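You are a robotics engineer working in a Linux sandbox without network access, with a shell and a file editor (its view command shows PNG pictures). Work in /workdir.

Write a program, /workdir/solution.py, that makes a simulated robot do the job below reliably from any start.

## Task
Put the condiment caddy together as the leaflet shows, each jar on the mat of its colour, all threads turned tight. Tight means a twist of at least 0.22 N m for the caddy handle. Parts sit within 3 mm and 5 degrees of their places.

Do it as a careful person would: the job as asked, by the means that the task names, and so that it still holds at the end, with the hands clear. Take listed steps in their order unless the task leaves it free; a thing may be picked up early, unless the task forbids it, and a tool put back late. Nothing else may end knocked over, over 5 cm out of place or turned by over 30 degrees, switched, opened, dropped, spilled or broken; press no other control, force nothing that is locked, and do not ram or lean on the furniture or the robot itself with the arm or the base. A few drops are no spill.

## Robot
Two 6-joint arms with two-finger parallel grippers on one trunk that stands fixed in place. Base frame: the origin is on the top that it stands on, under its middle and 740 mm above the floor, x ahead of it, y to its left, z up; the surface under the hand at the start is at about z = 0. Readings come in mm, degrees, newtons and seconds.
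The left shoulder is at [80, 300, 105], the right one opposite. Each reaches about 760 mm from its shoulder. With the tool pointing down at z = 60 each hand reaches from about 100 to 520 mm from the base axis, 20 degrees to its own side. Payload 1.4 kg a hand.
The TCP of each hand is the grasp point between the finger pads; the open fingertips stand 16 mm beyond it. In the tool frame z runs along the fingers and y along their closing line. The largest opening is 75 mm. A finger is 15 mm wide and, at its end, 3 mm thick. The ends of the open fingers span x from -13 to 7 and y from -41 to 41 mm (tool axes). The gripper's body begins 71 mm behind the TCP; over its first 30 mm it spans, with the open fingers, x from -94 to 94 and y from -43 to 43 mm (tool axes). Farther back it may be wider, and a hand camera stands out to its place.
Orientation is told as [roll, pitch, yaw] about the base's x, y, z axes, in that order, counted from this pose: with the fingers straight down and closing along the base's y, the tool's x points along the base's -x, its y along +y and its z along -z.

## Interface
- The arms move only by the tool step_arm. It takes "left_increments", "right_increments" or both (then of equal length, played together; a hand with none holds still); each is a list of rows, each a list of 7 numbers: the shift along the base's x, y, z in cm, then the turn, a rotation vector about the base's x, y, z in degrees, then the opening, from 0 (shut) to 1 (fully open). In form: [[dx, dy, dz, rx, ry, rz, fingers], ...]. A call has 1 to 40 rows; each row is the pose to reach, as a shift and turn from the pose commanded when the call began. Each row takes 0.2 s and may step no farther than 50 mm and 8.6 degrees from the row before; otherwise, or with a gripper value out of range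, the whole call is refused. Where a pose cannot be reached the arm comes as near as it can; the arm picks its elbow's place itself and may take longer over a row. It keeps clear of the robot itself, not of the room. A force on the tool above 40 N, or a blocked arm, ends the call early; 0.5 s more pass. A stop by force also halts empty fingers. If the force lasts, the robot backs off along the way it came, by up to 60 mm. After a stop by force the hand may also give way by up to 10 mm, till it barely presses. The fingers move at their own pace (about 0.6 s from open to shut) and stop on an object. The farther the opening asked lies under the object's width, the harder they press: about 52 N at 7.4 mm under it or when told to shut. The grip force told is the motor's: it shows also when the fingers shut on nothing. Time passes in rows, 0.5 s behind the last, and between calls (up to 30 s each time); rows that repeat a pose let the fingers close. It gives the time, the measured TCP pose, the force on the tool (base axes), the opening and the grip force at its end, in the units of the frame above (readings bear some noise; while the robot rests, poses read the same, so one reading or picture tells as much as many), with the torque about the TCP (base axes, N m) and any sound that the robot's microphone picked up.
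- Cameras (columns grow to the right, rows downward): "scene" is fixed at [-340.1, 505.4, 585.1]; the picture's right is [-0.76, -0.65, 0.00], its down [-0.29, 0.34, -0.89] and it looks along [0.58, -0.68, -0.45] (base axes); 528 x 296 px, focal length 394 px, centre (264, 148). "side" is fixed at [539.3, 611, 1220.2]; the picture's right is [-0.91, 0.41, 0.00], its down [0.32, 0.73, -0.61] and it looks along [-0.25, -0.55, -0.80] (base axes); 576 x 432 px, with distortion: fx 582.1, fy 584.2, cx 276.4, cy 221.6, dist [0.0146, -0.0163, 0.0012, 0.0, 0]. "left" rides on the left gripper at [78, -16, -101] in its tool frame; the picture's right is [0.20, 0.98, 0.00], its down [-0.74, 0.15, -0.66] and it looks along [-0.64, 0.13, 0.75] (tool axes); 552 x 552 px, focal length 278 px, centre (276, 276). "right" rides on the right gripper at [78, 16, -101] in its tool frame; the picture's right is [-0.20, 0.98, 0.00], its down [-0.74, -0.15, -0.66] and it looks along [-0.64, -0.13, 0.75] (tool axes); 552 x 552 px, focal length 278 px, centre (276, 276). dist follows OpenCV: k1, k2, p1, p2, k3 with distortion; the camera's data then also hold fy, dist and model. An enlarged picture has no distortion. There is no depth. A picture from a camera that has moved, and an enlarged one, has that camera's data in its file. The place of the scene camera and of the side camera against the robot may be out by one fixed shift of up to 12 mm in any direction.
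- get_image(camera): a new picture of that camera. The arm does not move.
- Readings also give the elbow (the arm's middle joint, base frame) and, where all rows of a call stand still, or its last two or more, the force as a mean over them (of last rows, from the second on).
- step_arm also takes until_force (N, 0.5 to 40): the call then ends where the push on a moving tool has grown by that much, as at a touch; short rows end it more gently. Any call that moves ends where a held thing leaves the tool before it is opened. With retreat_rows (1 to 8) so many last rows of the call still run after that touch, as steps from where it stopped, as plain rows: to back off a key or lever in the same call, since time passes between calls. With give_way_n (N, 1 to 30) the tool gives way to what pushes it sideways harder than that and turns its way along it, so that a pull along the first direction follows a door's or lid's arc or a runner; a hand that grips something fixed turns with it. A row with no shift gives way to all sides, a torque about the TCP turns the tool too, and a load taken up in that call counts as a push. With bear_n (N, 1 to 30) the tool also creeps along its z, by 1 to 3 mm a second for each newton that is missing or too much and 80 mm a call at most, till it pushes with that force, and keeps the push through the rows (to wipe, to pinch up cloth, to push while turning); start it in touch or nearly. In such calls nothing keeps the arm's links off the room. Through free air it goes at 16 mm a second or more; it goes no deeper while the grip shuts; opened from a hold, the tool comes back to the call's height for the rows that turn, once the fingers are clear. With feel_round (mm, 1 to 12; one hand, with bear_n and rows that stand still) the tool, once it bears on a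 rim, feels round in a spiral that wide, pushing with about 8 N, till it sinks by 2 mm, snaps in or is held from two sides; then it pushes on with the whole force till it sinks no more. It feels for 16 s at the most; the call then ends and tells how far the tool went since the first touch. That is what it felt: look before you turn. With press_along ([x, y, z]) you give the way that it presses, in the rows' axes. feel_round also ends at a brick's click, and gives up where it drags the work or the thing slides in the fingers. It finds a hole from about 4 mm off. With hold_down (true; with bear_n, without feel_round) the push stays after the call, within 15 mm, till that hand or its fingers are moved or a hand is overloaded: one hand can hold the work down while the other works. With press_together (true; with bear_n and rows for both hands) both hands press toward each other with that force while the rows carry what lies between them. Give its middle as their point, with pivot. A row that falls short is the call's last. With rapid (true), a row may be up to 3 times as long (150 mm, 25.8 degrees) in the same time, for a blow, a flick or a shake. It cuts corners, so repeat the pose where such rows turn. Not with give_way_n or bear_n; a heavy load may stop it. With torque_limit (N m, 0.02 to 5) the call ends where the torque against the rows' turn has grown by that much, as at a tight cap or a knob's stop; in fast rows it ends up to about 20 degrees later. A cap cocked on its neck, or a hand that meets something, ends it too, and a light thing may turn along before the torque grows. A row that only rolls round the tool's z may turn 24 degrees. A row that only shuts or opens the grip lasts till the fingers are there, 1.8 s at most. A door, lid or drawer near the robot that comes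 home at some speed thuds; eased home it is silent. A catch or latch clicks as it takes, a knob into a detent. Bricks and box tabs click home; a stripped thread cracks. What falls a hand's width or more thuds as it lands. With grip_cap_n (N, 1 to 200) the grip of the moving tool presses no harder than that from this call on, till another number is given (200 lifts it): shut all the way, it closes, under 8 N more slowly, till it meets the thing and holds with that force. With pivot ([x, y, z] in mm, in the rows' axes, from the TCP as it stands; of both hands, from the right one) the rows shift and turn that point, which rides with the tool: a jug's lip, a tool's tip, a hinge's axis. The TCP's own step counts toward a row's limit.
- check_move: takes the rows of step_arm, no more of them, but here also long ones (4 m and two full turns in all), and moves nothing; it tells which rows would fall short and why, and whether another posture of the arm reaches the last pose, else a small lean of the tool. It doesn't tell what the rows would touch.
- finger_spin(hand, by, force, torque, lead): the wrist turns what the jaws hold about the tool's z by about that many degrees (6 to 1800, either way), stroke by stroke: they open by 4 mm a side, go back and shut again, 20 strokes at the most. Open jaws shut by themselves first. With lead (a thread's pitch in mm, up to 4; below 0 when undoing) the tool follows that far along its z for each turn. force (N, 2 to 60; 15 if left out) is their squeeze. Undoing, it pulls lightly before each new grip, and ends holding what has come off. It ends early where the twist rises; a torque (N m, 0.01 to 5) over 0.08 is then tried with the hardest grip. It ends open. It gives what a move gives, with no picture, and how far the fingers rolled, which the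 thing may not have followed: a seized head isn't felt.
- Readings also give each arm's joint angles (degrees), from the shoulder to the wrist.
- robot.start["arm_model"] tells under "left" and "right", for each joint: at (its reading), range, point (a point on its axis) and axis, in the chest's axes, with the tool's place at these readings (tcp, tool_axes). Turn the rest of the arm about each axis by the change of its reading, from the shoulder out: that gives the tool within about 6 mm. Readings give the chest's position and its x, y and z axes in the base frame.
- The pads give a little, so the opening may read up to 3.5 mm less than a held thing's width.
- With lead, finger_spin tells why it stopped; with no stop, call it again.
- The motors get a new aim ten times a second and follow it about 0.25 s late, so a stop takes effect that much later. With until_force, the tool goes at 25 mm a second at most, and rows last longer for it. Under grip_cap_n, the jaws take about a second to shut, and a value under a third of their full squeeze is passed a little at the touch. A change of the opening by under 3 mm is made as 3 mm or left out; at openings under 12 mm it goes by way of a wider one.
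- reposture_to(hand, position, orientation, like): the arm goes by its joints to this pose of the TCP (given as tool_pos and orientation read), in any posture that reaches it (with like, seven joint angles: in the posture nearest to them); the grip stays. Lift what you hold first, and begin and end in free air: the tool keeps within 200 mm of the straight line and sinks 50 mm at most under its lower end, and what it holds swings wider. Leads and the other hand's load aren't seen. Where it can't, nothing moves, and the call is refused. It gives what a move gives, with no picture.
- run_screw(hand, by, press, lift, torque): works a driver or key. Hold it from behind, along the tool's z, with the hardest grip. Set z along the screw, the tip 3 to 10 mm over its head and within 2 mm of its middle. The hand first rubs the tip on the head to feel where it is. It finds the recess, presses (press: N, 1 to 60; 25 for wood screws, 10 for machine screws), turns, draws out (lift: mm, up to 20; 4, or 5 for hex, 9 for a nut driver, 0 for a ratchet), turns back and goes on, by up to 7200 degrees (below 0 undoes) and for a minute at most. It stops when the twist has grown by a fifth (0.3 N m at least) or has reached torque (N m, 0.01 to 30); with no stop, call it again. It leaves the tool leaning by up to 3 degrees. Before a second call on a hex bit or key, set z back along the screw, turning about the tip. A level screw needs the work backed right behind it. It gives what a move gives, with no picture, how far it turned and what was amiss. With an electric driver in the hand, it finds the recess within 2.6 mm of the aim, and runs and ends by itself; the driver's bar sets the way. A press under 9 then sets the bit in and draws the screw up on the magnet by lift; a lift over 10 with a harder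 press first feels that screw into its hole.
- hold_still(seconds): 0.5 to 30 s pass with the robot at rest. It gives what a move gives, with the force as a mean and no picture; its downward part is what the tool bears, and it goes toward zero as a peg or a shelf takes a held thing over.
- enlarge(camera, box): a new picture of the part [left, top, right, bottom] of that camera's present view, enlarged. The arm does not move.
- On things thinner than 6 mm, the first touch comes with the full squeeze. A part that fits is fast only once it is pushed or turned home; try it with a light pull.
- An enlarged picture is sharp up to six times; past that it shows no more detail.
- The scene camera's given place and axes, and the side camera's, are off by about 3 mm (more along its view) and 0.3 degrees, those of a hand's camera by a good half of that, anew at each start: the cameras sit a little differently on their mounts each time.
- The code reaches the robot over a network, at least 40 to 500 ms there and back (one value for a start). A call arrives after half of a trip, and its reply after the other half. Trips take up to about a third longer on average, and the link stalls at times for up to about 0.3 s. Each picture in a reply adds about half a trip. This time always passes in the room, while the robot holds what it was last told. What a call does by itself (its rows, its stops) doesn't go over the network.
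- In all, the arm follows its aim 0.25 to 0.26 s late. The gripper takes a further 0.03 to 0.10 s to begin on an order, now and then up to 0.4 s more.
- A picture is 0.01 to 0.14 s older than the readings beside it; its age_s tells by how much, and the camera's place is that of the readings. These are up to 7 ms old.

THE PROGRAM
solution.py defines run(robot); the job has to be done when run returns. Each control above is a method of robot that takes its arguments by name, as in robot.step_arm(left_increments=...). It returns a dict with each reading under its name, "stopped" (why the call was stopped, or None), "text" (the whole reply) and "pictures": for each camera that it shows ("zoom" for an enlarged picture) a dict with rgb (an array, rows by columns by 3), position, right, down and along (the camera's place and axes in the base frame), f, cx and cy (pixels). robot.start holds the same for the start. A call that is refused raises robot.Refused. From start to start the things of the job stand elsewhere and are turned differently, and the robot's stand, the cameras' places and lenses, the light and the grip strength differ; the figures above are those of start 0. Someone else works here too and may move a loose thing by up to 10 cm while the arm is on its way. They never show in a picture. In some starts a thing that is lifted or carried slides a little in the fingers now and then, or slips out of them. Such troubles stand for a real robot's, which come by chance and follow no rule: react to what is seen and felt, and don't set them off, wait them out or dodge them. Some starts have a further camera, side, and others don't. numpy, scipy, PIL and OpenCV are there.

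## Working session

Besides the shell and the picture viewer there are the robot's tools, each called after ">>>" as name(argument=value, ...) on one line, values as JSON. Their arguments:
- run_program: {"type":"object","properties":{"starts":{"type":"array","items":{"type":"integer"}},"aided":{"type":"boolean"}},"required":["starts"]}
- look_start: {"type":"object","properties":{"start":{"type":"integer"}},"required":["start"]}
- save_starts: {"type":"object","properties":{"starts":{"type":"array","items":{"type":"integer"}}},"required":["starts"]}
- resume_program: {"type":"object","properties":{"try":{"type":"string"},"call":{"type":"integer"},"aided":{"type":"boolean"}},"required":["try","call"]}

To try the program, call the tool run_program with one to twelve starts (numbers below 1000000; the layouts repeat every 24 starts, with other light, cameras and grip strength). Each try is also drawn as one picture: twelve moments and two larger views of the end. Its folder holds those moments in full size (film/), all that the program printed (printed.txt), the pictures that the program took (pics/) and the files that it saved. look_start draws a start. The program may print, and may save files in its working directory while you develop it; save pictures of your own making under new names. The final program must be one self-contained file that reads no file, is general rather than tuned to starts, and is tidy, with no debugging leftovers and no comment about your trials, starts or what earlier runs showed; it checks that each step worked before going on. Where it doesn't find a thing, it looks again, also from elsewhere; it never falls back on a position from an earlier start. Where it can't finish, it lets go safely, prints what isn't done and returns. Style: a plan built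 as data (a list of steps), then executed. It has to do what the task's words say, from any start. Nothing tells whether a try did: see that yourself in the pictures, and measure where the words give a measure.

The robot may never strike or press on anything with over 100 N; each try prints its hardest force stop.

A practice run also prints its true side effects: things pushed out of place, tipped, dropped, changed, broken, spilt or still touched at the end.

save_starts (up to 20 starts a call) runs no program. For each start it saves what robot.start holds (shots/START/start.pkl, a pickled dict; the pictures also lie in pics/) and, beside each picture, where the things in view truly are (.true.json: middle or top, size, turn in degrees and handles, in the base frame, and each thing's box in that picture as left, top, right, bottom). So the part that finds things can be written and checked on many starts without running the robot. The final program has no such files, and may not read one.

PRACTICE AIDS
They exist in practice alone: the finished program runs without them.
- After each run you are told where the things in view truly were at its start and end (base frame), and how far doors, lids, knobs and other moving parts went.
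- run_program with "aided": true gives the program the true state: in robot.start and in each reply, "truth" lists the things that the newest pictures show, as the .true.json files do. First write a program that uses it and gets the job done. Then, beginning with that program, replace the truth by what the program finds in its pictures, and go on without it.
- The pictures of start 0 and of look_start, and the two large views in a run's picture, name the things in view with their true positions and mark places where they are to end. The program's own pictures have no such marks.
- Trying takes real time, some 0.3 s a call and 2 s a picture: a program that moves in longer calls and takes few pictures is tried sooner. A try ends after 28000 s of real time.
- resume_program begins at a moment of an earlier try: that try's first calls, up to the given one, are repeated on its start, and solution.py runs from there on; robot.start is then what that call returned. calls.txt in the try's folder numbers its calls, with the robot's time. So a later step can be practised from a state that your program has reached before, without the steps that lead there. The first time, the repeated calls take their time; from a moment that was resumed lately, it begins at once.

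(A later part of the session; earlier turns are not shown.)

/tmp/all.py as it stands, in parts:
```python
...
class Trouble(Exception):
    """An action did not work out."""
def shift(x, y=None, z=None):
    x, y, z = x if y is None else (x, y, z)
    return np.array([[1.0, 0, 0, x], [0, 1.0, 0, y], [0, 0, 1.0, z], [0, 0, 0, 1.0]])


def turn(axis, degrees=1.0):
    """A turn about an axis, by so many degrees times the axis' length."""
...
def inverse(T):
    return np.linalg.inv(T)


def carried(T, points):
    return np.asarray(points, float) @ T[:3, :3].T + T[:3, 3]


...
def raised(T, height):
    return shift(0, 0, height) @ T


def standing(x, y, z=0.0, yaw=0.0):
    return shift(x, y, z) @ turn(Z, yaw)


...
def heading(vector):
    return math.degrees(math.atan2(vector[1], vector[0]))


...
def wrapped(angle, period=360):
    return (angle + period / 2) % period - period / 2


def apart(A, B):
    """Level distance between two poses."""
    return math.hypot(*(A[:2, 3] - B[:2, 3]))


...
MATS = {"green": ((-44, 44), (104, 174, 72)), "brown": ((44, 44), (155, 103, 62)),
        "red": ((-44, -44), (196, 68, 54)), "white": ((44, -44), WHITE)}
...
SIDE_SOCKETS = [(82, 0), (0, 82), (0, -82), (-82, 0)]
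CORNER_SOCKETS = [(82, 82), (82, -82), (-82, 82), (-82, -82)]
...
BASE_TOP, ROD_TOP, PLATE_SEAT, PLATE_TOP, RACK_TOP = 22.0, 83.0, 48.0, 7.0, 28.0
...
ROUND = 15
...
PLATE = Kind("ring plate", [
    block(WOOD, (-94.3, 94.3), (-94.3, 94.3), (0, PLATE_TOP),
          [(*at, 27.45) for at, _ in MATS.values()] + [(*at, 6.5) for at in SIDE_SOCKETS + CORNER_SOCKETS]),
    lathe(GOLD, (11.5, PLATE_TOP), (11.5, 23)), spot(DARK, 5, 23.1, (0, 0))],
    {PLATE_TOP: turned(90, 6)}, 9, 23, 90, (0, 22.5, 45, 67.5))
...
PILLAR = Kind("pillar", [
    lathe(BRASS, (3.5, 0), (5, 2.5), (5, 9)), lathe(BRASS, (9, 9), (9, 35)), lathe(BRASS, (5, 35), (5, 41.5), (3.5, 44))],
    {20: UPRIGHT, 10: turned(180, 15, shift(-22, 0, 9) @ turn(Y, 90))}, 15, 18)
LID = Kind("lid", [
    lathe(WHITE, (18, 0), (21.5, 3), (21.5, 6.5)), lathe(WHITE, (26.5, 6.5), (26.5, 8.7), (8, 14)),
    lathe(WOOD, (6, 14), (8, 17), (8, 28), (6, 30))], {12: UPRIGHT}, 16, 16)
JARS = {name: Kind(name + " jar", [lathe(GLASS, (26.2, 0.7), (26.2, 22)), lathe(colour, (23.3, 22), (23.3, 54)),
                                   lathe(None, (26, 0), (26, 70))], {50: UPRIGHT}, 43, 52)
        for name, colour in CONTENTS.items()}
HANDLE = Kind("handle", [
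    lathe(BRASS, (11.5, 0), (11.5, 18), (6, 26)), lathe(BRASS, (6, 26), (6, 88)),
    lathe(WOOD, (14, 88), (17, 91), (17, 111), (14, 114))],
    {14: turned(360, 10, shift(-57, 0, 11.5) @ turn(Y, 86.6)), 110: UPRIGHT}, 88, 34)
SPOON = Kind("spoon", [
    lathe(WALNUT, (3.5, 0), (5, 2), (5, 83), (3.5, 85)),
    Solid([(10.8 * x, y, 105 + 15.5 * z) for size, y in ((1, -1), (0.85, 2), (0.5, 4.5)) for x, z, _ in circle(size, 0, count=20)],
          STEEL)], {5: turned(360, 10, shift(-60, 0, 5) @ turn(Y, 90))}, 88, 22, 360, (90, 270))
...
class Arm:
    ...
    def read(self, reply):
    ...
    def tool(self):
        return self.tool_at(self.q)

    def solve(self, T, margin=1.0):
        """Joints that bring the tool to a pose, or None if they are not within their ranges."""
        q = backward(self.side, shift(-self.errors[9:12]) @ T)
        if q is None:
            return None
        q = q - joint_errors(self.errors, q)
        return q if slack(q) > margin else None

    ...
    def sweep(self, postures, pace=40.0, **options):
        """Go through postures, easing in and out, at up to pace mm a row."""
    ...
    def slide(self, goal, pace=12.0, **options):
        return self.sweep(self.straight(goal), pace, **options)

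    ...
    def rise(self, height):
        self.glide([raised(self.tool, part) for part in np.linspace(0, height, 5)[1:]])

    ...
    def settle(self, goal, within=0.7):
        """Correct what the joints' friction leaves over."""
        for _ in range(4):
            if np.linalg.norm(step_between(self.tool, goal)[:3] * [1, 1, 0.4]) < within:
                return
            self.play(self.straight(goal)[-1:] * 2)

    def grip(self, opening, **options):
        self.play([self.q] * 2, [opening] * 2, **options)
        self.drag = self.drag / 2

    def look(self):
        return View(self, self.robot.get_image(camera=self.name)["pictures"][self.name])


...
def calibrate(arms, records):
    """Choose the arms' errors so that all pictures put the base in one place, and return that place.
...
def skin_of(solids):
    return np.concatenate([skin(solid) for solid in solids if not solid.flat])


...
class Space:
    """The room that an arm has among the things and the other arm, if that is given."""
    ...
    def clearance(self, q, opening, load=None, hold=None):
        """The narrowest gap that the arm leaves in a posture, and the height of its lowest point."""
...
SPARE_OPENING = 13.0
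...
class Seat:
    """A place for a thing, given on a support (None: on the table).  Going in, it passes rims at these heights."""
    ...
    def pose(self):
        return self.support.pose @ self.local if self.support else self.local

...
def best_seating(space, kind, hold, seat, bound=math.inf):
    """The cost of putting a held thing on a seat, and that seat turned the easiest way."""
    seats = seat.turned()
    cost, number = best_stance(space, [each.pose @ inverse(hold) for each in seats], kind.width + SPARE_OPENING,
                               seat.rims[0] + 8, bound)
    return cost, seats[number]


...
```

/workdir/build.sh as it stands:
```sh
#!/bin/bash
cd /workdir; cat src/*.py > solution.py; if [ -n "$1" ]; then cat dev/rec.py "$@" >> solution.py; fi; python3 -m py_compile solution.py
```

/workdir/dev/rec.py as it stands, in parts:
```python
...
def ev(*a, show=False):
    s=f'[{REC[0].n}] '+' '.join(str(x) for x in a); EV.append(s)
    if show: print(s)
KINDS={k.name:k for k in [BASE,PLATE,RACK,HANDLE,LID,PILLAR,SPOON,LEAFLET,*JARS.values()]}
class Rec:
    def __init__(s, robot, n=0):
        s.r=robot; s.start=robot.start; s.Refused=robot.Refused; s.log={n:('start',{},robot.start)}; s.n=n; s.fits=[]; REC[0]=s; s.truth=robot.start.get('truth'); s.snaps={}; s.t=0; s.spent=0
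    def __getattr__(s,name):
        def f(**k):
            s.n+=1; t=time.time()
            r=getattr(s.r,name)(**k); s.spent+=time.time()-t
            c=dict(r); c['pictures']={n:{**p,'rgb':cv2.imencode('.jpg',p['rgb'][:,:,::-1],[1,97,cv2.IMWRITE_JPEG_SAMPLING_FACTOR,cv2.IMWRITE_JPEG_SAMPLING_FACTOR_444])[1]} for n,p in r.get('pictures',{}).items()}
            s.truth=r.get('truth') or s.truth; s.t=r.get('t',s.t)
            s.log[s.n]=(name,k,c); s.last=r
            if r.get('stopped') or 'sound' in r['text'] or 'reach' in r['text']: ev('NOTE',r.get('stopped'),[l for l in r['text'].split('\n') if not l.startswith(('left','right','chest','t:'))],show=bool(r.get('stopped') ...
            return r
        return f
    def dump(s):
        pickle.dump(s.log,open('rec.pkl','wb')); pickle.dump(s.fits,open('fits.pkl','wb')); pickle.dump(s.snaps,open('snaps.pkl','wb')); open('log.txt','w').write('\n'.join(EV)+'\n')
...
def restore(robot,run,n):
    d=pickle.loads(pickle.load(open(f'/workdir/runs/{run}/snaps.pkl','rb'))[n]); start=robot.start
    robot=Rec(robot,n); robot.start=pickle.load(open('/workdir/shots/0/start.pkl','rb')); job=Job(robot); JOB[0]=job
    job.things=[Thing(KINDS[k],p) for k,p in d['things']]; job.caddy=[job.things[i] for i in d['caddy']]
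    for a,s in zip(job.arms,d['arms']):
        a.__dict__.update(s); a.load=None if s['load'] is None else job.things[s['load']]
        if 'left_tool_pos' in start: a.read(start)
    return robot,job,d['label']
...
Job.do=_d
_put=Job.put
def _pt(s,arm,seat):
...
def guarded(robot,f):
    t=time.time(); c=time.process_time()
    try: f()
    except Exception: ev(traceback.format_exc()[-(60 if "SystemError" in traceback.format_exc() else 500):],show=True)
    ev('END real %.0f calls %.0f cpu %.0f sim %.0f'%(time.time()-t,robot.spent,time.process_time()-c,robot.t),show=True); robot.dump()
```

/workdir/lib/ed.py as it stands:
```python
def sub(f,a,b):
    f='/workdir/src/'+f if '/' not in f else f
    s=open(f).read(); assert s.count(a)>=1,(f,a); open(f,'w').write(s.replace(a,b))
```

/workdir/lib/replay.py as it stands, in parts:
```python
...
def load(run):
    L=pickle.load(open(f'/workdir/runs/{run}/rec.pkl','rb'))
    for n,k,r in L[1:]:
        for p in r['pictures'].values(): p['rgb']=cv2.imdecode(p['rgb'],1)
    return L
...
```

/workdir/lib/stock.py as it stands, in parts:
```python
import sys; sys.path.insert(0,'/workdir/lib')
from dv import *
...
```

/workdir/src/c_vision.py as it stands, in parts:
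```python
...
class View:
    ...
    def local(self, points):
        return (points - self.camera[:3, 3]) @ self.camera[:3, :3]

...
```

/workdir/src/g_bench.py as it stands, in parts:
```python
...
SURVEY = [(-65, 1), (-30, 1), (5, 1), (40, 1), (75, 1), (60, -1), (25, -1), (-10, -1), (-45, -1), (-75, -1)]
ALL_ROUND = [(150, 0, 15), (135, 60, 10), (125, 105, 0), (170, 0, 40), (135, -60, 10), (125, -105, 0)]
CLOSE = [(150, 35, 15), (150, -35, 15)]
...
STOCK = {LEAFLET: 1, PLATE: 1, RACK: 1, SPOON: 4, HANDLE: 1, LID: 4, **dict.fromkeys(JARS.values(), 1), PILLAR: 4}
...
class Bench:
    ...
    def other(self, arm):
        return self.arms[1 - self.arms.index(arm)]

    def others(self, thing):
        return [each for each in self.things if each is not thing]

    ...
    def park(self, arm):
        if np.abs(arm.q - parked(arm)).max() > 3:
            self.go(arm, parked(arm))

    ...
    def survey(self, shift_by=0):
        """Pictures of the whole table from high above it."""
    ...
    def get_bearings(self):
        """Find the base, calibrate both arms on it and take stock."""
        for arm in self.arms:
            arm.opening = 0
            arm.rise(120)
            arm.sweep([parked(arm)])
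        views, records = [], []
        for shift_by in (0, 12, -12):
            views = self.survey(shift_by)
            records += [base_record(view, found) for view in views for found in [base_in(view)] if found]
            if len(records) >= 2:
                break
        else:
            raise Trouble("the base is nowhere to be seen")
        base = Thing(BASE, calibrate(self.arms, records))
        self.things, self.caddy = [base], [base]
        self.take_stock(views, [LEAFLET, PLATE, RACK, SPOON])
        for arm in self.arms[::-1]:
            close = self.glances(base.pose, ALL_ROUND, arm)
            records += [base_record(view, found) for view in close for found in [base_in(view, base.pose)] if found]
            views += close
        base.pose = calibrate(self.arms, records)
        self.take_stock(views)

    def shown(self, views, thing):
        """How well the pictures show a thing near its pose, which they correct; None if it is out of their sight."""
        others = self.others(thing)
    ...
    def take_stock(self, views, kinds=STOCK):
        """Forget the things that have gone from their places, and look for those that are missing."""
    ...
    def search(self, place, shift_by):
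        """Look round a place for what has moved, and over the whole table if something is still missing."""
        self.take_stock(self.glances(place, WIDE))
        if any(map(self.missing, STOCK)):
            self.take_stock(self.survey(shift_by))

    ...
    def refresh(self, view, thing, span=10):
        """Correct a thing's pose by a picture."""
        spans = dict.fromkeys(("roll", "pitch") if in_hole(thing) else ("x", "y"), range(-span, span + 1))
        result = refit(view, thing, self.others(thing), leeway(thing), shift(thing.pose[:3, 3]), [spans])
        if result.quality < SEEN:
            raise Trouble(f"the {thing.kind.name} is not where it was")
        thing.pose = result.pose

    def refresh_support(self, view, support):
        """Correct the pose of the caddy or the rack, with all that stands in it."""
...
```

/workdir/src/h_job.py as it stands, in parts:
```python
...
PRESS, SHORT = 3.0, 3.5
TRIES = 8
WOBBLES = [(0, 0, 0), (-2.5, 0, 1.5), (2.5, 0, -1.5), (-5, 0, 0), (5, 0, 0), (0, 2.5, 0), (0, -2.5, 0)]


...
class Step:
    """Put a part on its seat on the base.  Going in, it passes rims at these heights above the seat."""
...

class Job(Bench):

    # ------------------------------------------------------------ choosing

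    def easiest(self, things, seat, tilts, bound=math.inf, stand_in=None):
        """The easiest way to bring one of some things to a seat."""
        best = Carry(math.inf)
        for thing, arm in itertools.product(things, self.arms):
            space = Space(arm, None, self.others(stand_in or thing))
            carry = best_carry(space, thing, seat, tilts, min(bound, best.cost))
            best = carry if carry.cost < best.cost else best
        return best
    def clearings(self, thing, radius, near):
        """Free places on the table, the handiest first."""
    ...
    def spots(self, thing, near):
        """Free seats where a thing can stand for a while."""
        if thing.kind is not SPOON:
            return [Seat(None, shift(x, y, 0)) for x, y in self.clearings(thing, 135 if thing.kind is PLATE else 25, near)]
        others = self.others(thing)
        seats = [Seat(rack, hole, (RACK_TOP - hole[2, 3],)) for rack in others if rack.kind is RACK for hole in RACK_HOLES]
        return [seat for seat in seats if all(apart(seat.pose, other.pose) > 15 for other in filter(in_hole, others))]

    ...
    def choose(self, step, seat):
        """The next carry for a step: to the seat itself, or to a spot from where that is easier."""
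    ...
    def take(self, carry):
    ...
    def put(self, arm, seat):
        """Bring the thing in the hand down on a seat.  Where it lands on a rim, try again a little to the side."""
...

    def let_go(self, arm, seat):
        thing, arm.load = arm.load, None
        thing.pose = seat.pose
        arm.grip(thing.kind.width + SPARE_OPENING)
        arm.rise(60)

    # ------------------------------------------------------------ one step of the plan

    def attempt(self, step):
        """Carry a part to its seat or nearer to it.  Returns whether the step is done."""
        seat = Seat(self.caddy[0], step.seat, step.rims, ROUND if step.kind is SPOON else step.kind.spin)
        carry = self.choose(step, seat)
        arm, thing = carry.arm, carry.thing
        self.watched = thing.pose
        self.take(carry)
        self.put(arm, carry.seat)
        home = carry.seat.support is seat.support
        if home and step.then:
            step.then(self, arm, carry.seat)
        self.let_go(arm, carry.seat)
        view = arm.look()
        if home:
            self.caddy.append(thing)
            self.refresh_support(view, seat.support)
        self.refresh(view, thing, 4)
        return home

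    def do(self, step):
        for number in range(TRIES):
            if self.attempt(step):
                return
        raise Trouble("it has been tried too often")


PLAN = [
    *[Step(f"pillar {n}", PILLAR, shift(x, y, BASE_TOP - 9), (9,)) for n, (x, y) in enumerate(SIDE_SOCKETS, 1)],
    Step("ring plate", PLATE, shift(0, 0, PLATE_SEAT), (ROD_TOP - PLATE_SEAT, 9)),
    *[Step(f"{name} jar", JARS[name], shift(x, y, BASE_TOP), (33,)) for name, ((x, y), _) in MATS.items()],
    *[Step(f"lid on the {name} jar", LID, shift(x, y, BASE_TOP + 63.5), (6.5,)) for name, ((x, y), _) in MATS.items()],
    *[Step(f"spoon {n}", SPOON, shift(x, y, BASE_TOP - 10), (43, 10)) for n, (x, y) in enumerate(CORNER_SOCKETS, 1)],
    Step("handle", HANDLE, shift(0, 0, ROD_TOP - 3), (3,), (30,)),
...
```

```bash
cd /workdir && cat > /tmp/e1.py <<'EOF'
import sys; sys.path.insert(0,'/workdir/lib')
from ed import sub
s=open('/workdir/src/h_job.py').read()
head=s[:s.index('    def let_go(')]
head=head.replace('''class Job(Bench):

    # ------------------------------------------------------------ choosing
''','''class Crank:
    """A hand's strokes round the upright axis of a seat.  Angles count from where the hand was at first."""

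    def __init__(self, space, seat):
        self.arm = arm = space.arm
        self.origin, self.centre = arm.tool, seat.pose[:3, 3]
        self.opening = arm.load.kind.width + SPARE_OPENING + 5

        def free(angle):
            q = arm.solve(self.tool_at(angle, self.origin[2, 3]), 3)
            return q is not None and space.clearance(q, self.opening)[0] > 3

        self.low, self.high = ([0, *itertools.takewhile(free, range(step, 25 * step, step))][-1] for step in (-5, 5))

    @property
    def angle(self):
        return wrapped(heading(self.arm.tool[:3, 1]) - heading(self.origin[:3, 1]))

    def tool_at(self, angle, height):
        return shift(self.centre) @ turn(Z, angle) @ shift(-self.centre) @ raised(self.origin, height - self.origin[2, 3])

    def swing(self, angle, height=None, **options):
        height = self.arm.tool[2, 3] if height is None else height
        postures = [self.arm.solve(self.tool_at(each, height), 0) for each in np.linspace(self.angle, angle, 9)[1:]]
        if any(q is None for q in postures):
            raise Trouble(f"the {self.arm.name} arm cannot make its stroke")
        return self.arm.sweep(postures, **options)

    def regrip(self, angle):
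        """Let go, swing to an angle and take hold again."""
        arm, height = self.arm, self.arm.tool[2, 3]
        thing, arm.load = arm.load, None
        arm.grip(self.opening)
        self.swing(angle, height)
        arm.grip(0)
        arm.load, arm.hold = thing, inverse(arm.tool) @ thing.pose


class Job(Bench):

    def __init__(self, robot):
        super().__init__(robot)
        self.carry = None

    # ------------------------------------------------------------ choosing
''')
tail='''    def let_go(self, arm, seat):
        thing, arm.load = arm.load, None
        thing.pose = seat.pose
        arm.grip(thing.kind.width + SPARE_OPENING)
        arm.rise(60)

    # ------------------------------------------------------------ turning a part on its seat

    def twist(self, arm, seat):
        """Turn a spoon until it faces the same way as the base; its bowl can be gripped anew every quarter turn."""
        spoon, crank = arm.load, Crank(Space(arm, self.other(arm), self.others(arm.load)), seat)

        def amiss():
            return wrapped(heading(seat.support.pose[:3, 0]) - heading(spoon.pose[:3, 0]))

        for _ in range(5):
            if crank.low <= crank.angle + amiss() <= crank.high or crank.high - crank.low < 90:
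                break
            way = math.copysign(1, amiss())
            crank.swing(crank.high if way > 0 else crank.low)
            crank.regrip(crank.angle - 90 * way)
        for _ in range(2):
            if abs(amiss()) > 1.5:
                crank.swing(np.clip(crank.angle + amiss(), crank.low, crank.high))
        return replace(seat, local=standing(*seat.local[:3, 3], -amiss()))

    def screw(self, arm, seat):
        """Start the handle's thread, try it with a pull, and turn it until two strokes in a row end at the torque."""
        crank = Crank(Space(arm, self.other(arm), self.others(arm.load)), seat)
        if crank.high - crank.low < 40:
            raise Trouble("the hand has no room to turn the handle")
        for _ in range(3):
            crank.swing(crank.high)
            arm.slide(crank.tool_at(crank.angle, crank.origin[2, 3] - 5), 3)
            crank.swing(crank.low)
            height = arm.tool[2, 3]
            arm.slide(raised(arm.tool, 12), 4)
            if arm.tool[2, 3] < height + 3:
                break
        else:
            raise Trouble("the handle's thread does not catch")
        stops = 0
        for _ in range(7 * 360 // (crank.high - crank.low)):
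            crank.regrip(crank.high)
            if arm.width < HANDLE.width - 6:
                raise Trouble("the grip on the handle failed")
            stops = stops + 1 if crank.swing(crank.low, torque_limit=TIGHTENING) else 0
            if stops == 2:
                return replace(seat, local=raised(seat.local, -THREAD))
        raise Trouble("the handle does not get tight")

    # ------------------------------------------------------------ one step of the plan

    def attempt(self, step, seat):
        """Carry a part to its seat or nearer to it.  Returns whether the step is done."""
        self.carry = carry = self.choose(step, seat)
        arm, thing, reached = carry.arm, carry.thing, carry.seat
        self.take(carry)
        self.put(arm, reached)
        home = reached.support is seat.support
        if home and step.then:
            reached = step.then(self, arm, reached)
        self.let_go(arm, reached)
        view = arm.look()
        if home and thing.kind is PLATE:
            self.refresh(view, thing, 4)
        elif reached.support:
            self.refresh_support(view, reached.support)
        self.refresh(view, thing, 4)
        if home:
            if apart(thing.pose, reached.pose) > 4:
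                raise Trouble(f"the {thing.kind.name} is off its seat")
            self.caddy.append(thing)
        return home

    def unload(self, arm):
        """Set down what is in the hand: where it came from, on a free spot, or else just as it hangs."""
        thing = arm.load
        space, here = Space(arm, None, self.others(thing)), thing.pose[:2, 3]
        lowest = carried(thing.pose, skin_of(tuple(thing.kind.solids)))[:, 2].min()
        seats = [Seat(None, self.carry.take)] * (self.carry.take[2, 3] < 5) + self.spots(thing, here)
        seats += [Seat(None, shift(*(place - here), -lowest) @ thing.pose) for place in self.clearings(thing, 60, here)]
        for seat in seats:
            cost, seat = best_seating(space, thing.kind, arm.hold, seat)
            if arm.load and cost < math.inf:
                try:
                    self.put(arm, seat)
                    self.let_go(arm, seat)
                except Trouble:
                    self.back_off(arm)

    def back_off(self, arm):
        """Get clear of whatever the hand has met, and notice if it has lost its load."""
        arm.rise(40)
        if arm.load and arm.width < arm.load.kind.width - 6:
            self.things.remove(arm.load)
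            arm.load = None

    def recover(self, number):
        """After a failed attempt: empty the hand, mark the poses that were tried, and find out how things stand."""
        carry, self.carry = self.carry, None
        if carry is None:
            return self.take_stock(self.survey(SURVEY_SHIFTS[number % len(SURVEY_SHIFTS)]))
        arm, place = carry.arm, carry.thing.pose
        arm.failures += [pose @ inverse(carry.hold) for pose in (carry.take, carry.seat.pose)]
        self.back_off(arm)
        if arm.load:
            self.carry = carry
            self.unload(arm)
            self.carry = None
        self.search(place, SURVEY_SHIFTS[number % len(SURVEY_SHIFTS)])

    def do(self, step):
        seat = Seat(self.caddy[0], step.seat, step.rims, ROUND if step.kind is SPOON else step.kind.spin)
        for arm in self.arms:
            arm.failures = []
        for number in range(TRIES):
            self.carry = None
            try:
                if self.attempt(step, seat):
                    return
            except Trouble as trouble:
                print(f"{step.text}: {trouble}; looking again")
                self.recover(number)
        raise Trouble("it has been tried too often")


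PLAN = [
    *[Step(f"pillar {n}", PILLAR, shift(x, y, BASE_TOP - 9), (9,)) for n, (x, y) in enumerate(SIDE_SOCKETS, 1)],
    Step("ring plate", PLATE, shift(0, 0, PLATE_SEAT), (ROD_TOP - PLATE_SEAT, 9)),
    *[Step(f"{name} jar", JARS[name], shift(x, y, BASE_TOP), (33,)) for name, ((x, y), _) in MATS.items()],
    *[Step(f"lid on the {name} jar", LID, shift(x, y, BASE_TOP + 63.5), (6.5,)) for name, ((x, y), _) in MATS.items()],
    *[Step(f"spoon {n}", SPOON, shift(x, y, BASE_TOP - 10), (43, 10), then=Job.twist)
      for n, (x, y) in enumerate(CORNER_SOCKETS, 1)],
    Step("handle", HANDLE, shift(0, 0, ROD_TOP - 8.5), (8.5,), (30,), Job.screw),
]


def run(robot):
    job, left = Job(robot), list(PLAN)
    try:
        job.get_bearings()
        while left:
            job.do(left[0])
            left.pop(0)
        print("The caddy is put together.")
    except Trouble as trouble:
        print(f"Giving up: {trouble}.  Not done: " + ", ".join(step.text for step in left))
    for arm in job.arms:
        job.park(arm)
'''
open('/workdir/src/h_job.py','w').write(head+tail)
sub('h_job.py','TRIES = 8\n','TRIES = 8\nTIGHTENING, THREAD = 0.55, 4.5\n')
sub('g_bench.py','ALL_ROUND =','SURVEY_SHIFTS = (12, -12, 0)\nALL_ROUND =')
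sub('g_bench.py','''        base.pose = calibrate(self.arms, records)
        self.take_stock(views)
''','''        base.pose = calibrate(self.arms, records)
        self.take_stock(views)
        if any(map(self.missing, STOCK)):
            self.take_stock(self.survey(SURVEY_SHIFTS[1]))
''')
sub('g_bench.py','for shift_by in (0, 12, -12):','for shift_by in SURVEY_SHIFTS[::-1]:')
EOF
python3 /tmp/e1.py
cat > dev/full.py <<'EOF'
_run=run
def run(robot):
    robot=Rec(robot)
    guarded(robot,lambda:_run(robot))
EOF
cat > dev/t2.py <<'EOF'
def run(robot):
    robot,job,label=restore(robot,'014_start0',320)
    def f():
        for step in PLAN[-5:]: job.do(step)
        for a in job.arms: job.park(a)
    guarded(robot,f)
EOF
python3 - <<'EOF'
import sys; sys.path.insert(0,'/workdir/lib')
from ed import sub
sub('/workdir/dev/rec.py','''            s.truth=r.get('truth') or s.truth;''','''            watch(r.get('truth')); s.truth=r.get('truth') or s.truth;''')
sub('/workdir/dev/rec.py','''class Rec:''','''SEENT=[]
def watch(truth):
    held=[a.load.pose[:2,3] for a in (JOB[0].arms if JOB[0] else []) if a.load]
    for t in truth or []:
        c=np.array(t['centre'],float)
        if not any(n==t['name'] and np.linalg.norm(c-p)<8 for n,p in SEENT):
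            if sum(n==t['name'] for n,p in SEENT)>=(4 if t['name'] in('brass pillar','jar lid','condiment spoon') else 1) and not any(np.linalg.norm(c[:2]-h)<45 for h in held): ev('TRUTHMOVE',t['name'],c,t.get('tilt'))
            SEENT.append((t['name'],c))
_ji=Job.__init__
def _j(s,r):
    _ji(s,r); JOB[0]=s
Job.__init__=_j
class Rec:''')
sub('/workdir/dev/rec.py','''_put=Job.put''','''_ci=Crank.__init__
def _cr(s,*a):
    _ci(s,*a); ev('CRANK',s.low,s.high)
Crank.__init__=_cr
_put=Job.put''')
EOF
./build.sh dev/t2.py
```

```text
(no output)
```

>>> resume_program(try="014_start0", call=320, aided=true)

```text
start 0: the program ran to its end; ended at 843 s after 152 calls; force stops 0; side effects: none; picture: runs/021_start0/film.png
truly, at the start (base frame, mm): caddy base middle [318.0, -266.0, 42.0], turned 1.0 degrees; ring plate middle [491.0, 63.0, 12.0], turned -71.0 degrees; brass pillar middle [187.0, -257.0, 22.0], turned -134.0 degrees; condiment spoon middle [404.0, -420.0, 69.0], turned -90.0 degrees; chilli flake jar middle [110.0, -533.0, 35.0], turned 102.0 degrees; jar lid middle [369.0, -741.0, 15.0], turned 48.0 degrees; brass pillar middle [241.0, -418.0, 22.0], turned 95.0 degrees; condiment spoon middle [404.0, -462.0, 69.0], turned -90.0 degrees; sugar jar middle [168.0, 82.0, 35.0], turned -160.0 degrees; jar lid middle [207.0, 249.0, 15.0], turned 147.0 degrees; brass pillar middle [313.0, -404.0, 22.0], turned -60.0 degrees; condiment spoon middle [404.0, -504.0, 69.0], turned -90.0 degrees; fish sauce jar middle [257.0, -71.0, 35.0], turned -120.0 degrees; jar lid middle [269.0, 87.0, 15.0], turned -106.0 degrees; brass pillar middle [381.0, -667.0, 22.0], turned 85.0 degrees; condiment spoon middle [404.0, -546.0, 69.0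], turned -90.0 degrees
truly, at the end (base frame, mm): caddy base middle [317.0, -267.0, 42.0], turned 2.0 degrees; ring plate middle [317.0, -267.0, 59.0], turned -89.0 degrees; brass pillar middle [315.0, -184.0, 35.0], turned -88.0 degrees; condiment spoon middle [397.0, -183.0, 72.0], turned 1.0 degrees; chilli flake jar middle [273.0, -312.0, 57.0], turned 177.0 degrees; jar lid middle [359.0, -222.0, 100.0], turned 153.0 degrees; condiment spoon middle [233.0, -187.0, 72.0], turned 1.0 degrees; sugar jar middle [361.0, -311.0, 57.0], turned 127.0 degrees; jar lid middle [272.0, -312.0, 100.0], turned 72.0 degrees; brass pillar middle [236.0, -269.0, 35.0], turned -74.0 degrees; condiment spoon middle [237.0, -351.0, 72.0], turned 1.0 degrees; fish sauce jar middle [359.0, -222.0, 57.0], turned -150.0 degrees; jar lid middle [272.0, -225.0, 100.0], turned -150.0 degrees; condiment spoon middle [401.0, -347.0, 72.0], turned 3.0 degrees; chilli vinegar jar middle [272.0, -224.0, 57.0], turned -117.0 degrees; jar lid middle [361.0, -311.0, 100.0], turned 63.0 degrees
[472] END real 342 calls 328 cpu 15 sim 843
```

View /workdir/runs/021_start0/film.png

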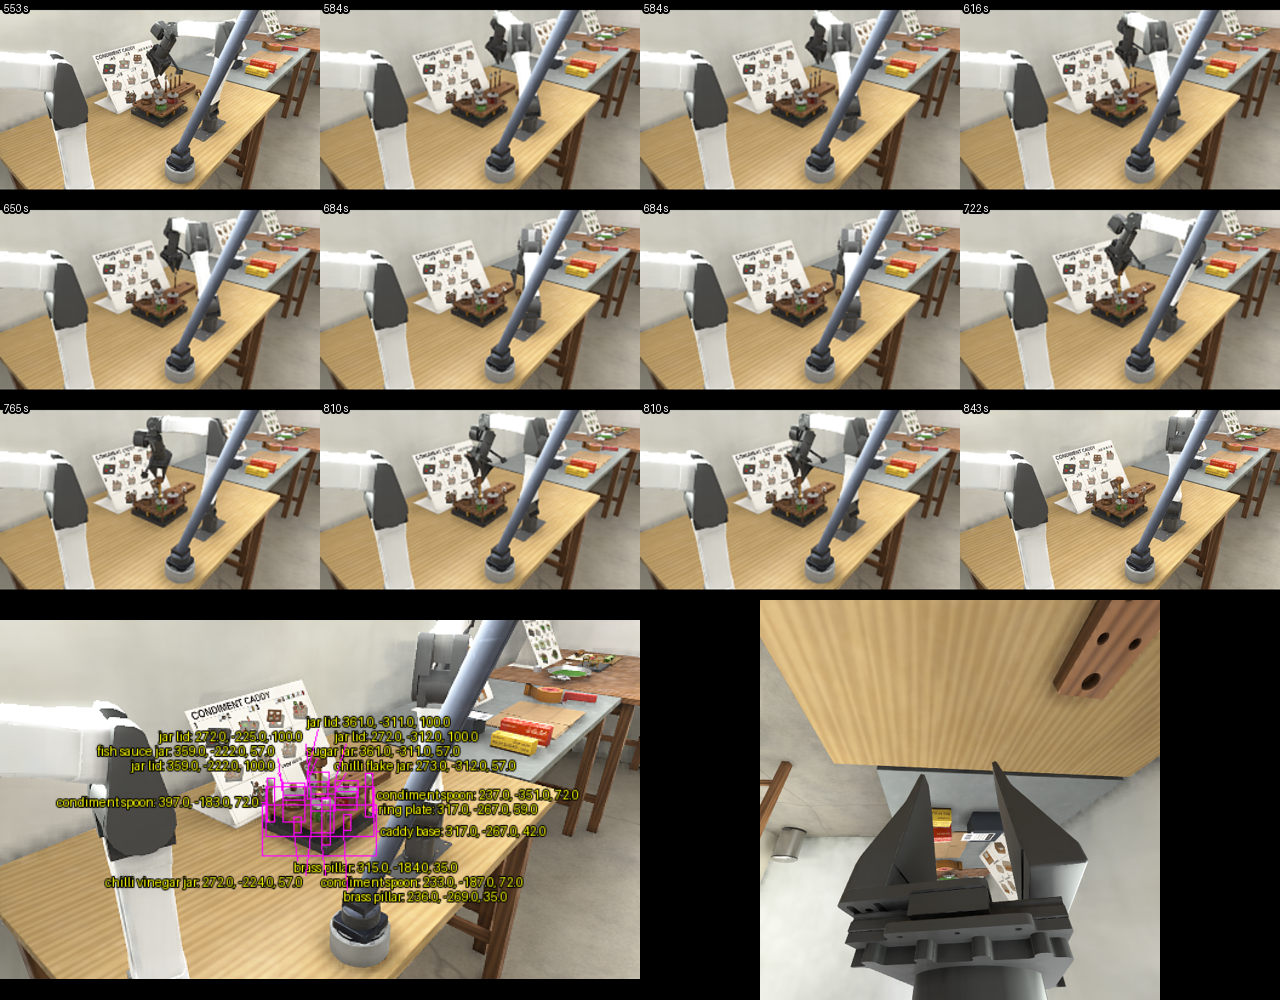

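```bash
cd /workdir && grep -E "CARRY|CRANK|TROUBLE|NOTE|torque_limit|TRUTHMOVE|SNAP" runs/021_start0/log.txt | cut -c1-200; tail -12 runs/021_start0/log.txt | cut -c1-200
```

```text
[320] SNAP spoon 1 t=0
[320] CARRY spoon 1 r 5.5 [ 404. -421.] [364.  19.  10.   0.] [356.  11.  10.  -0.] 
[329] TRUTHMOVE condiment spoon [ 398. -184.  143.] 1
[335] SNAP put t=573
[335] CRANK -120 100
[339] SNAP spoon 2 t=579
[339] CARRY spoon 2 r 6.7 [ 404. -545.] [422.  35.  10.  -0.] [342.  -7.  10.   0.] 
[348] TRUTHMOVE condiment spoon [ 398. -346.  137.] 1
[356] SNAP put t=605
[356] CRANK -110 120
[360] SNAP spoon 3 t=612
[360] CARRY spoon 3 r 8.5 [ 404. -464.] [381.  25.   9.  -0.] [209.  -3.  10.   0.] 
[369] TRUTHMOVE condiment spoon [ 234. -183.  142.] 1
[376] SNAP put t=638
[376] CRANK -110 115
[380] SNAP spoon 4 t=644
[380] CARRY spoon 4 r 2.2 [ 404. -503.] [399.  30.   9.  -1.] [181.  45.  10.   0.] 
[389] TRUTHMOVE condiment spoon [ 236. -348.  140.] 1
[395] SNAP put t=667
[395] CRANK -120 70
[399] SNAP handle t=673
[399] CARRY handle r 10.5 [ 214. -473.] [333.  -2. -15.  12.] [385.  -1.  71.   0.] spot [270.  30.]
[414] SNAP put t=704
[417] CARRY handle r 3.1 [271.  32.] [389.   3.  30.   0.] [256.  -7.  30.   0.] 
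[432] SNAP put t=727
[432] CRANK -70 80
[440]     r 23 rows {'torque_limit': 0.55} at [ 316.7 -264.   185.9] miss [-0.6  1.7 -0.6  0.6  0.1  0.4] F [-1.6 -2.8 -2.9] T [17. -5.  6.] w34.8 
[444]     r 23 rows {'torque_limit': 0.55} at [ 317.3 -265.4  188.3] miss [ 0.1  0.3 -0.6  0.   0.2  0. ] F [-2.1 -1.  -0.2] T [13. -7.  8.] w34.8 
[448]     r 23 rows {'torque_limit': 0.55} at [ 317.2 -265.5  188.1] miss [-0.   0.2 -0.1 -0.1  0.4  0.4] F [-3.3 -3.1  0.2] T [  6. -25.   6.] w34.8 
[452]     r 23 rows {'torque_limit': 0.55} at [ 317.2 -265.3  188.8] miss [-0.   0.4 -0.5 -0.1  0.   0.1] F [-0.9 -2.3 -0.5] T [-2.  6.  1.] w34.5 
[456]     r 23 rows {'torque_limit': 0.55} at [ 316.9 -265.   189.2] miss [-0.3  0.7 -0.3  0.   0.2  0.4] F [-0.7 -1.5 -0.3] T [ 2. 29.  3.] w34.8 
[460]     r 22 rows {'torque_limit': 0.55} at [ 317.1 -265.1  190. ] miss [-0.1  0.6 -0.5  0.   0.2  0.4] F [-0.4 -2.3 -0.1] T [10. 24. -1.] w34.8 
[464] NOTE stopped in row 13 (right hand): the torque grew by the amount asked; the commanded pose is now the measured one ['stopped in row 13 (right hand): the torque grew by the amount asked; the co
[464]     r 23 rows {'torque_limit': 0.55} at [ 316.5 -267.4  189.2] miss [-0.7 -1.7 -0.9 -0.2  0.4 69.9] F [-0.4  1.3  1.4] T [ -1.   1. -17.] w34.5 True
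[468] NOTE stopped in row 3 (right hand): the torque grew by the amount asked; the commanded pose is now the measured one ['stopped in row 3 (right hand): the torque grew by the amount asked; the comm
[468]     r 23 rows {'torque_limit': 0.55} at [ 317.5 -268.1  189.1] miss [  0.2  -2.4  -0.1  -0.9   0.1 147.5] F [-2.   0.1  0.2] T [  6. -20. -21.] w34.8 True
[464]     r 23 rows {'torque_limit': 0.55} at [ 316.5 -267.4  189.2] miss [-0.7 -1.7 -0.9 -0.2  0.4 69.9] F [-0.4  1.3  1.4] T [ -1.   1. -17.] w34.5 True
[465]     r 2 rows  at [ 316.4 -267.5  189.2] miss [-0.1 -0.1 -0.  -0.1  0.   0.5] F [-0.7  0.5  1.5] T [-5. -1. -4.] w52.5 
[466]     r 13 rows  at [ 315.7 -268.9  189.2] miss [-1.4 -0.5  0.1  0.  -0.3  0.5] F [ 0.  -0.1 -1.8] T [ 1. -6. -1.] w52.5 
[467]     r 2 rows  at [ 317.6 -268.5  189.2] miss [ 1.9  0.4 -0.   0.1 -0.1  0.1] F [-0.9  0.3  0.6] T [ -2. -32.  -7.] w34.8 
[468] NOTE stopped in row 3 (right hand): the torque grew by the amount asked; the commanded pose is now the measured one ['stopped in row 3 (right hand): the torque grew by the amount asked; the comm
[468]     r 23 rows {'torque_limit': 0.55} at [ 317.5 -268.1  189.1] miss [  0.2  -2.4  -0.1  -0.9   0.1 147.5] F [-2.   0.1  0.2] T [  6. -20. -21.] w34.8 True
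[469]     r 2 rows  at [ 317.7 -268.   189.1] miss [ 0.2  0.2 -0.  -0.  -0.3  0.5] F [ 0.  -0.1 -0.9] T [-3. -4. -4.] w46.8 
[470]     r 7 rows  at [ 317.  -268.2  247.5] miss [-0.7 -0.3 -1.6  0.   0.4  0.5] F [ 0.  -0.3 -1.2] T [-3.  1. -2.] w46.8 
[471]   fit#57 ring plate  q0.75 moved [-1.   0.7  0.   0.  -0.   0.3] at [ 316.6 -266.4   49.1] err [-0.4  0.6  1.5] tilt 0 yaw -1
[471]   fit#58 handle  q0.81 moved [-1.  -0.9  0.3 -0.1  0.1 -0. ] at [ 316.6 -268.    71.3] 
[472]     r 23 rows  at [ 159.6 -562.   252. ] miss [ 0.1  1.7  3.5  0.3  0.9 -0.1] F [ 1.5 -0.6  0.9] T [-1.  1. -1.] w46.8 
[472] END real 342 calls 328 cpu 15 sim 843
```

```bash
cd /workdir && awk -F'[][]' '$2>=417 && $2<=446' runs/021_start0/log.txt | cut -c1-190
```

```text
[417]   fit#49 handle  q0.80 moved [ 1.4  1.5  0.2 -0.   0.  -0. ] at [271.4  31.5   0.2] 
[417] CARRY handle r 3.1 [271.  32.] [389.   3.  30.   0.] [256.  -7.  30.   0.] 
[418]     r 8 rows  at [269.4  28.3 164.6] miss [-0.1  0.2  1.1 -0.1 -0.2 -0.2] F [-1.6 -2.6 -1.8] T [ 6. -4. -2.] w46.8 
[419]   fit#50 handle  q0.78 moved [ 3.5  3.3  0.3  0.   0.1 -0. ] at [274.9  34.8   0.5] 
[420]     r 5 rows  at [273.9  31.3 132.8] miss [ 0.7  0.  -1.   0.  -0.  -0.2] F [1.1 1.4 2. ] T [-4.  0. -2.] w46.8 
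[421]     r 8 rows {'until_force': 12.0} at [273.7  31.3 107.7] miss [ 0.6 -0.   1.9  0.  -0.2  0. ] F [-0.8 -0.3  1. ] T [-4. -2. -2.] w46.8 
[422]   fit#51 handle  q0.79 moved [ 0.8  1.7 -0.4  0.3  0.1 -0. ] at [275.8  36.5   0. ] 
[423]     r 2 rows  at [273.5  33.1 105.3] miss [-0.7  0.5 -0.1 -0.1  0.1  0.2] F [ 0.2 -0.1  1.1] T [-4.  1. -5.] w46.8 
[424]     r 2 rows  at [273.7  33.3 105.2] miss [ 0.2  0.2 -0.1  0.1  0.   0. ] F [-0.5 -0.9  0.3] T [ 1. -1.  0.] w34.8 
[425]     r 6 rows  at [272.2  30.1 127.3] miss [-1.5 -3.2 -5.9 -1.   0.9 -0.1] F [-0.2 -0.9 -2.4] T [-1. -3. -2.] w34.8 
[426]   fit#52 handle held q0.91 moved [-0.1  0.2  0.3 -0.5 -0.2  0. ] at [272.7  31.8  22.4]  | STEADY [ 0.6 -0.2  0.1 -0.2 -0.4  0. ] 
[427]     r 18 rows  at [ 314.6 -262.9  214.8] miss [ 0.4  3.3  2.3 -0.  -0.   0.3] F [ 2.  -0.1  0.7] T [-2.  8.  5.] w34.8 
[428]   fit#53 handle held q0.93 moved [-0.3 -0.6 -0.2 -0.2  0.1 -0. ] at [ 318.1 -263.4  109.5]  | STEADY [-0.1 -1.1 -0.1 -0.2  0.  -0. ] 
[428]   fit#54 ring plate  q0.84 moved [-0.3 -2.   0.8 -0.1  0.  -0.3] at [ 317.8 -267.3   49.2] err [-0.2 -0.3  0.6] tilt 0 yaw -0
[429]     r 5 rows  at [ 313.1 -268.4  196.5] miss [-0.8 -1.2 -0.8 -0.  -0.  -0.3] F [ 0.8  0.9 -0.1] T [-1.  4. -2.] w34.8 
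[430]   fit#55 handle held q0.92 moved [-0.1  0.4 -0.2  0.  -0.   0. ] at [ 316.9 -268.2   91.2]  | STEADY [-0.   0.5 -0.1  0.   0.   0. ] 
[430]   fit#56 ring plate  q0.77 moved [-0.2  0.3 -0.1 -0.1  0.  -0. ] at [ 317.6 -267.1   49.1] err [-0.4 -0.1  0.5] tilt 0 yaw -0
[431]     r 3 rows  at [ 314.1 -266.9  192.5] miss [ 0.3  0.3  0.3  0.1 -0.1  0.1] F [ 0.   0.8 -0.1] T [-5.  5. -2.] w34.8 
[432]     r 5 rows {'until_force': 12.0} at [ 316.2 -266.9  178.3] miss [ 2.3  0.3  0.6  0.1 -0.3  0.3] F [ 1.   0.  -1.6] T [-6.  3.  3.] w34.8 
[432] SNAP put t=727
[432] CRANK -70 80
[433]     r 13 rows  at [ 318.1 -264.   179. ] miss [ 1.   4.5  0.8  2.2  2.2 -5.2] F [ 0.2  4.6 -3.3] T [ -17.    5. -106.] w35.2 
[434]     r 5 rows  at [ 312.4 -264.2  179. ] miss [-4.6  4.2  5.8  1.3 -1.5  4.9] F [1.4 1.2 2.7] T [10. 10.  1.] w35.0 
[435]     r 23 rows  at [ 319.4 -271.5  177.2] miss [ 2.2 -5.8 -1.8  3.6  1.8 -0.2] F [-4.2 -1.1 -0.3] T [ 21. -48.   2.] w34.8 
[436]     r 5 rows  at [ 319.  -271.2  177.8] miss [ -0.4   0.3 -11.4  -0.5   2.   -0.6] F [ -3.5  -3.5 -10.6] T [ 23. -67.   5.] w34.8 
[437]     r 2 rows  at [ 319.5 -271.3  177.4] miss [ 0.5 -0.1 -0.4  0.1 -0.  -0.1] F [0.3 0.6 0.3] T [ 2.  3. -1.] w51.8 
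[438]     r 23 rows  at [ 318.8 -270.8  186.3] miss [ 1.7 -2.4  8.5  1.4 -0.1  0.7] F [-0.1  0.8 -0.1] T [-3.  4. -3.] w51.8 
[439]     r 2 rows  at [ 317.6 -270.8  186.5] miss [-1.2  0.   0.2  0.   0.3 -0.1] F [-1.   0.1 -0.6] T [-7.  1. -2.] w34.8 
[440]     r 23 rows {'torque_limit': 0.55} at [ 316.7 -264.   185.9] miss [-0.6  1.7 -0.6  0.6  0.1  0.4] F [-1.6 -2.8 -2.9] T [17. -5.  6.] w34.8 
[441]     r 2 rows  at [ 316.7 -264.4  185.8] miss [-0.  -0.4 -0.1  0.1  0.  -0.2] F [-0.8 -0.2 -0.1] T [4. 1. 1.] w51.8 
[442]     r 23 rows  at [ 318.3 -269.4  188.6] miss [ 1.1 -0.9  2.7  1.1 -0.1 -0.2] F [-0.8  0.3  0.4] T [-3.  1. -1.] w51.8 
[443]     r 2 rows  at [ 318.1 -268.9  188.9] miss [-0.2  0.5  0.2  0.1  0.4  0.6] F [-0.8 -1.  -0.5] T [ -6. -30.   1.] w34.8 
[444]     r 23 rows {'torque_limit': 0.55} at [ 317.3 -265.4  188.3] miss [ 0.1  0.3 -0.6  0.   0.2  0. ] F [-2.1 -1.  -0.2] T [13. -7.  8.] w34.8 
[445]     r 2 rows  at [ 317.8 -265.3  188.3] miss [ 0.5  0.1  0.  -0.   0.  -0. ] F [-0.6 -0.9 -0.3] T [ 6.  2. -1.] w51.8 
[446]     r 23 rows  at [ 317.8 -269.4  188.2] miss [ 0.7 -0.9 -0.   0.7 -0.2 -0.5] F [-0.8  0.6 -1.5] T [-2. -2.  0.] w51.8 
```

```bash
cd /workdir && python3 - <<'EOF'
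import sys; sys.path.insert(0,'/workdir/lib')
from ed import sub
sub('h_job.py','''    def regrip(self, angle):
        """Let go, swing to an angle and take hold again."""
        arm, height = self.arm, self.arm.tool[2, 3]
        thing, arm.load = arm.load, None
        arm.grip(self.opening)
        self.swing(angle, height)
        arm.grip(0)
''','''    def regrip(self, angle, lower=0.0):
        """Let go, swing to an angle and take hold again."""
        arm, height = self.arm, self.origin[2, 3] - lower
        thing, arm.load = arm.load, None
        arm.grip(self.opening)
        self.swing(angle, height)
        arm.settle(self.tool_at(angle, height), 2.0)
        arm.grip(0)
''')
sub('h_job.py','''            crank.swing(crank.high)
            arm.slide(crank.tool_at(crank.angle, crank.origin[2, 3] - 5), 3)
            crank.swing(crank.low)
            height = arm.tool[2, 3]
            arm.slide(raised(arm.tool, 12), 4)
            if arm.tool[2, 3] < height + 3:
                break
''','''            arm.slide(crank.tool_at(crank.angle, crank.origin[2, 3] - 5), 3)
            crank.swing(crank.low)
            height = arm.tool[2, 3]
            arm.slide(raised(arm.tool, 12), 4)
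            if arm.tool[2, 3] < height + 3:
                break
            crank.swing(crank.high)
''')
sub('h_job.py','crank.regrip(crank.high)\n','crank.regrip(crank.high, 3)\n')
EOF
./build.sh dev/full.py
```

```text
(no output)
```

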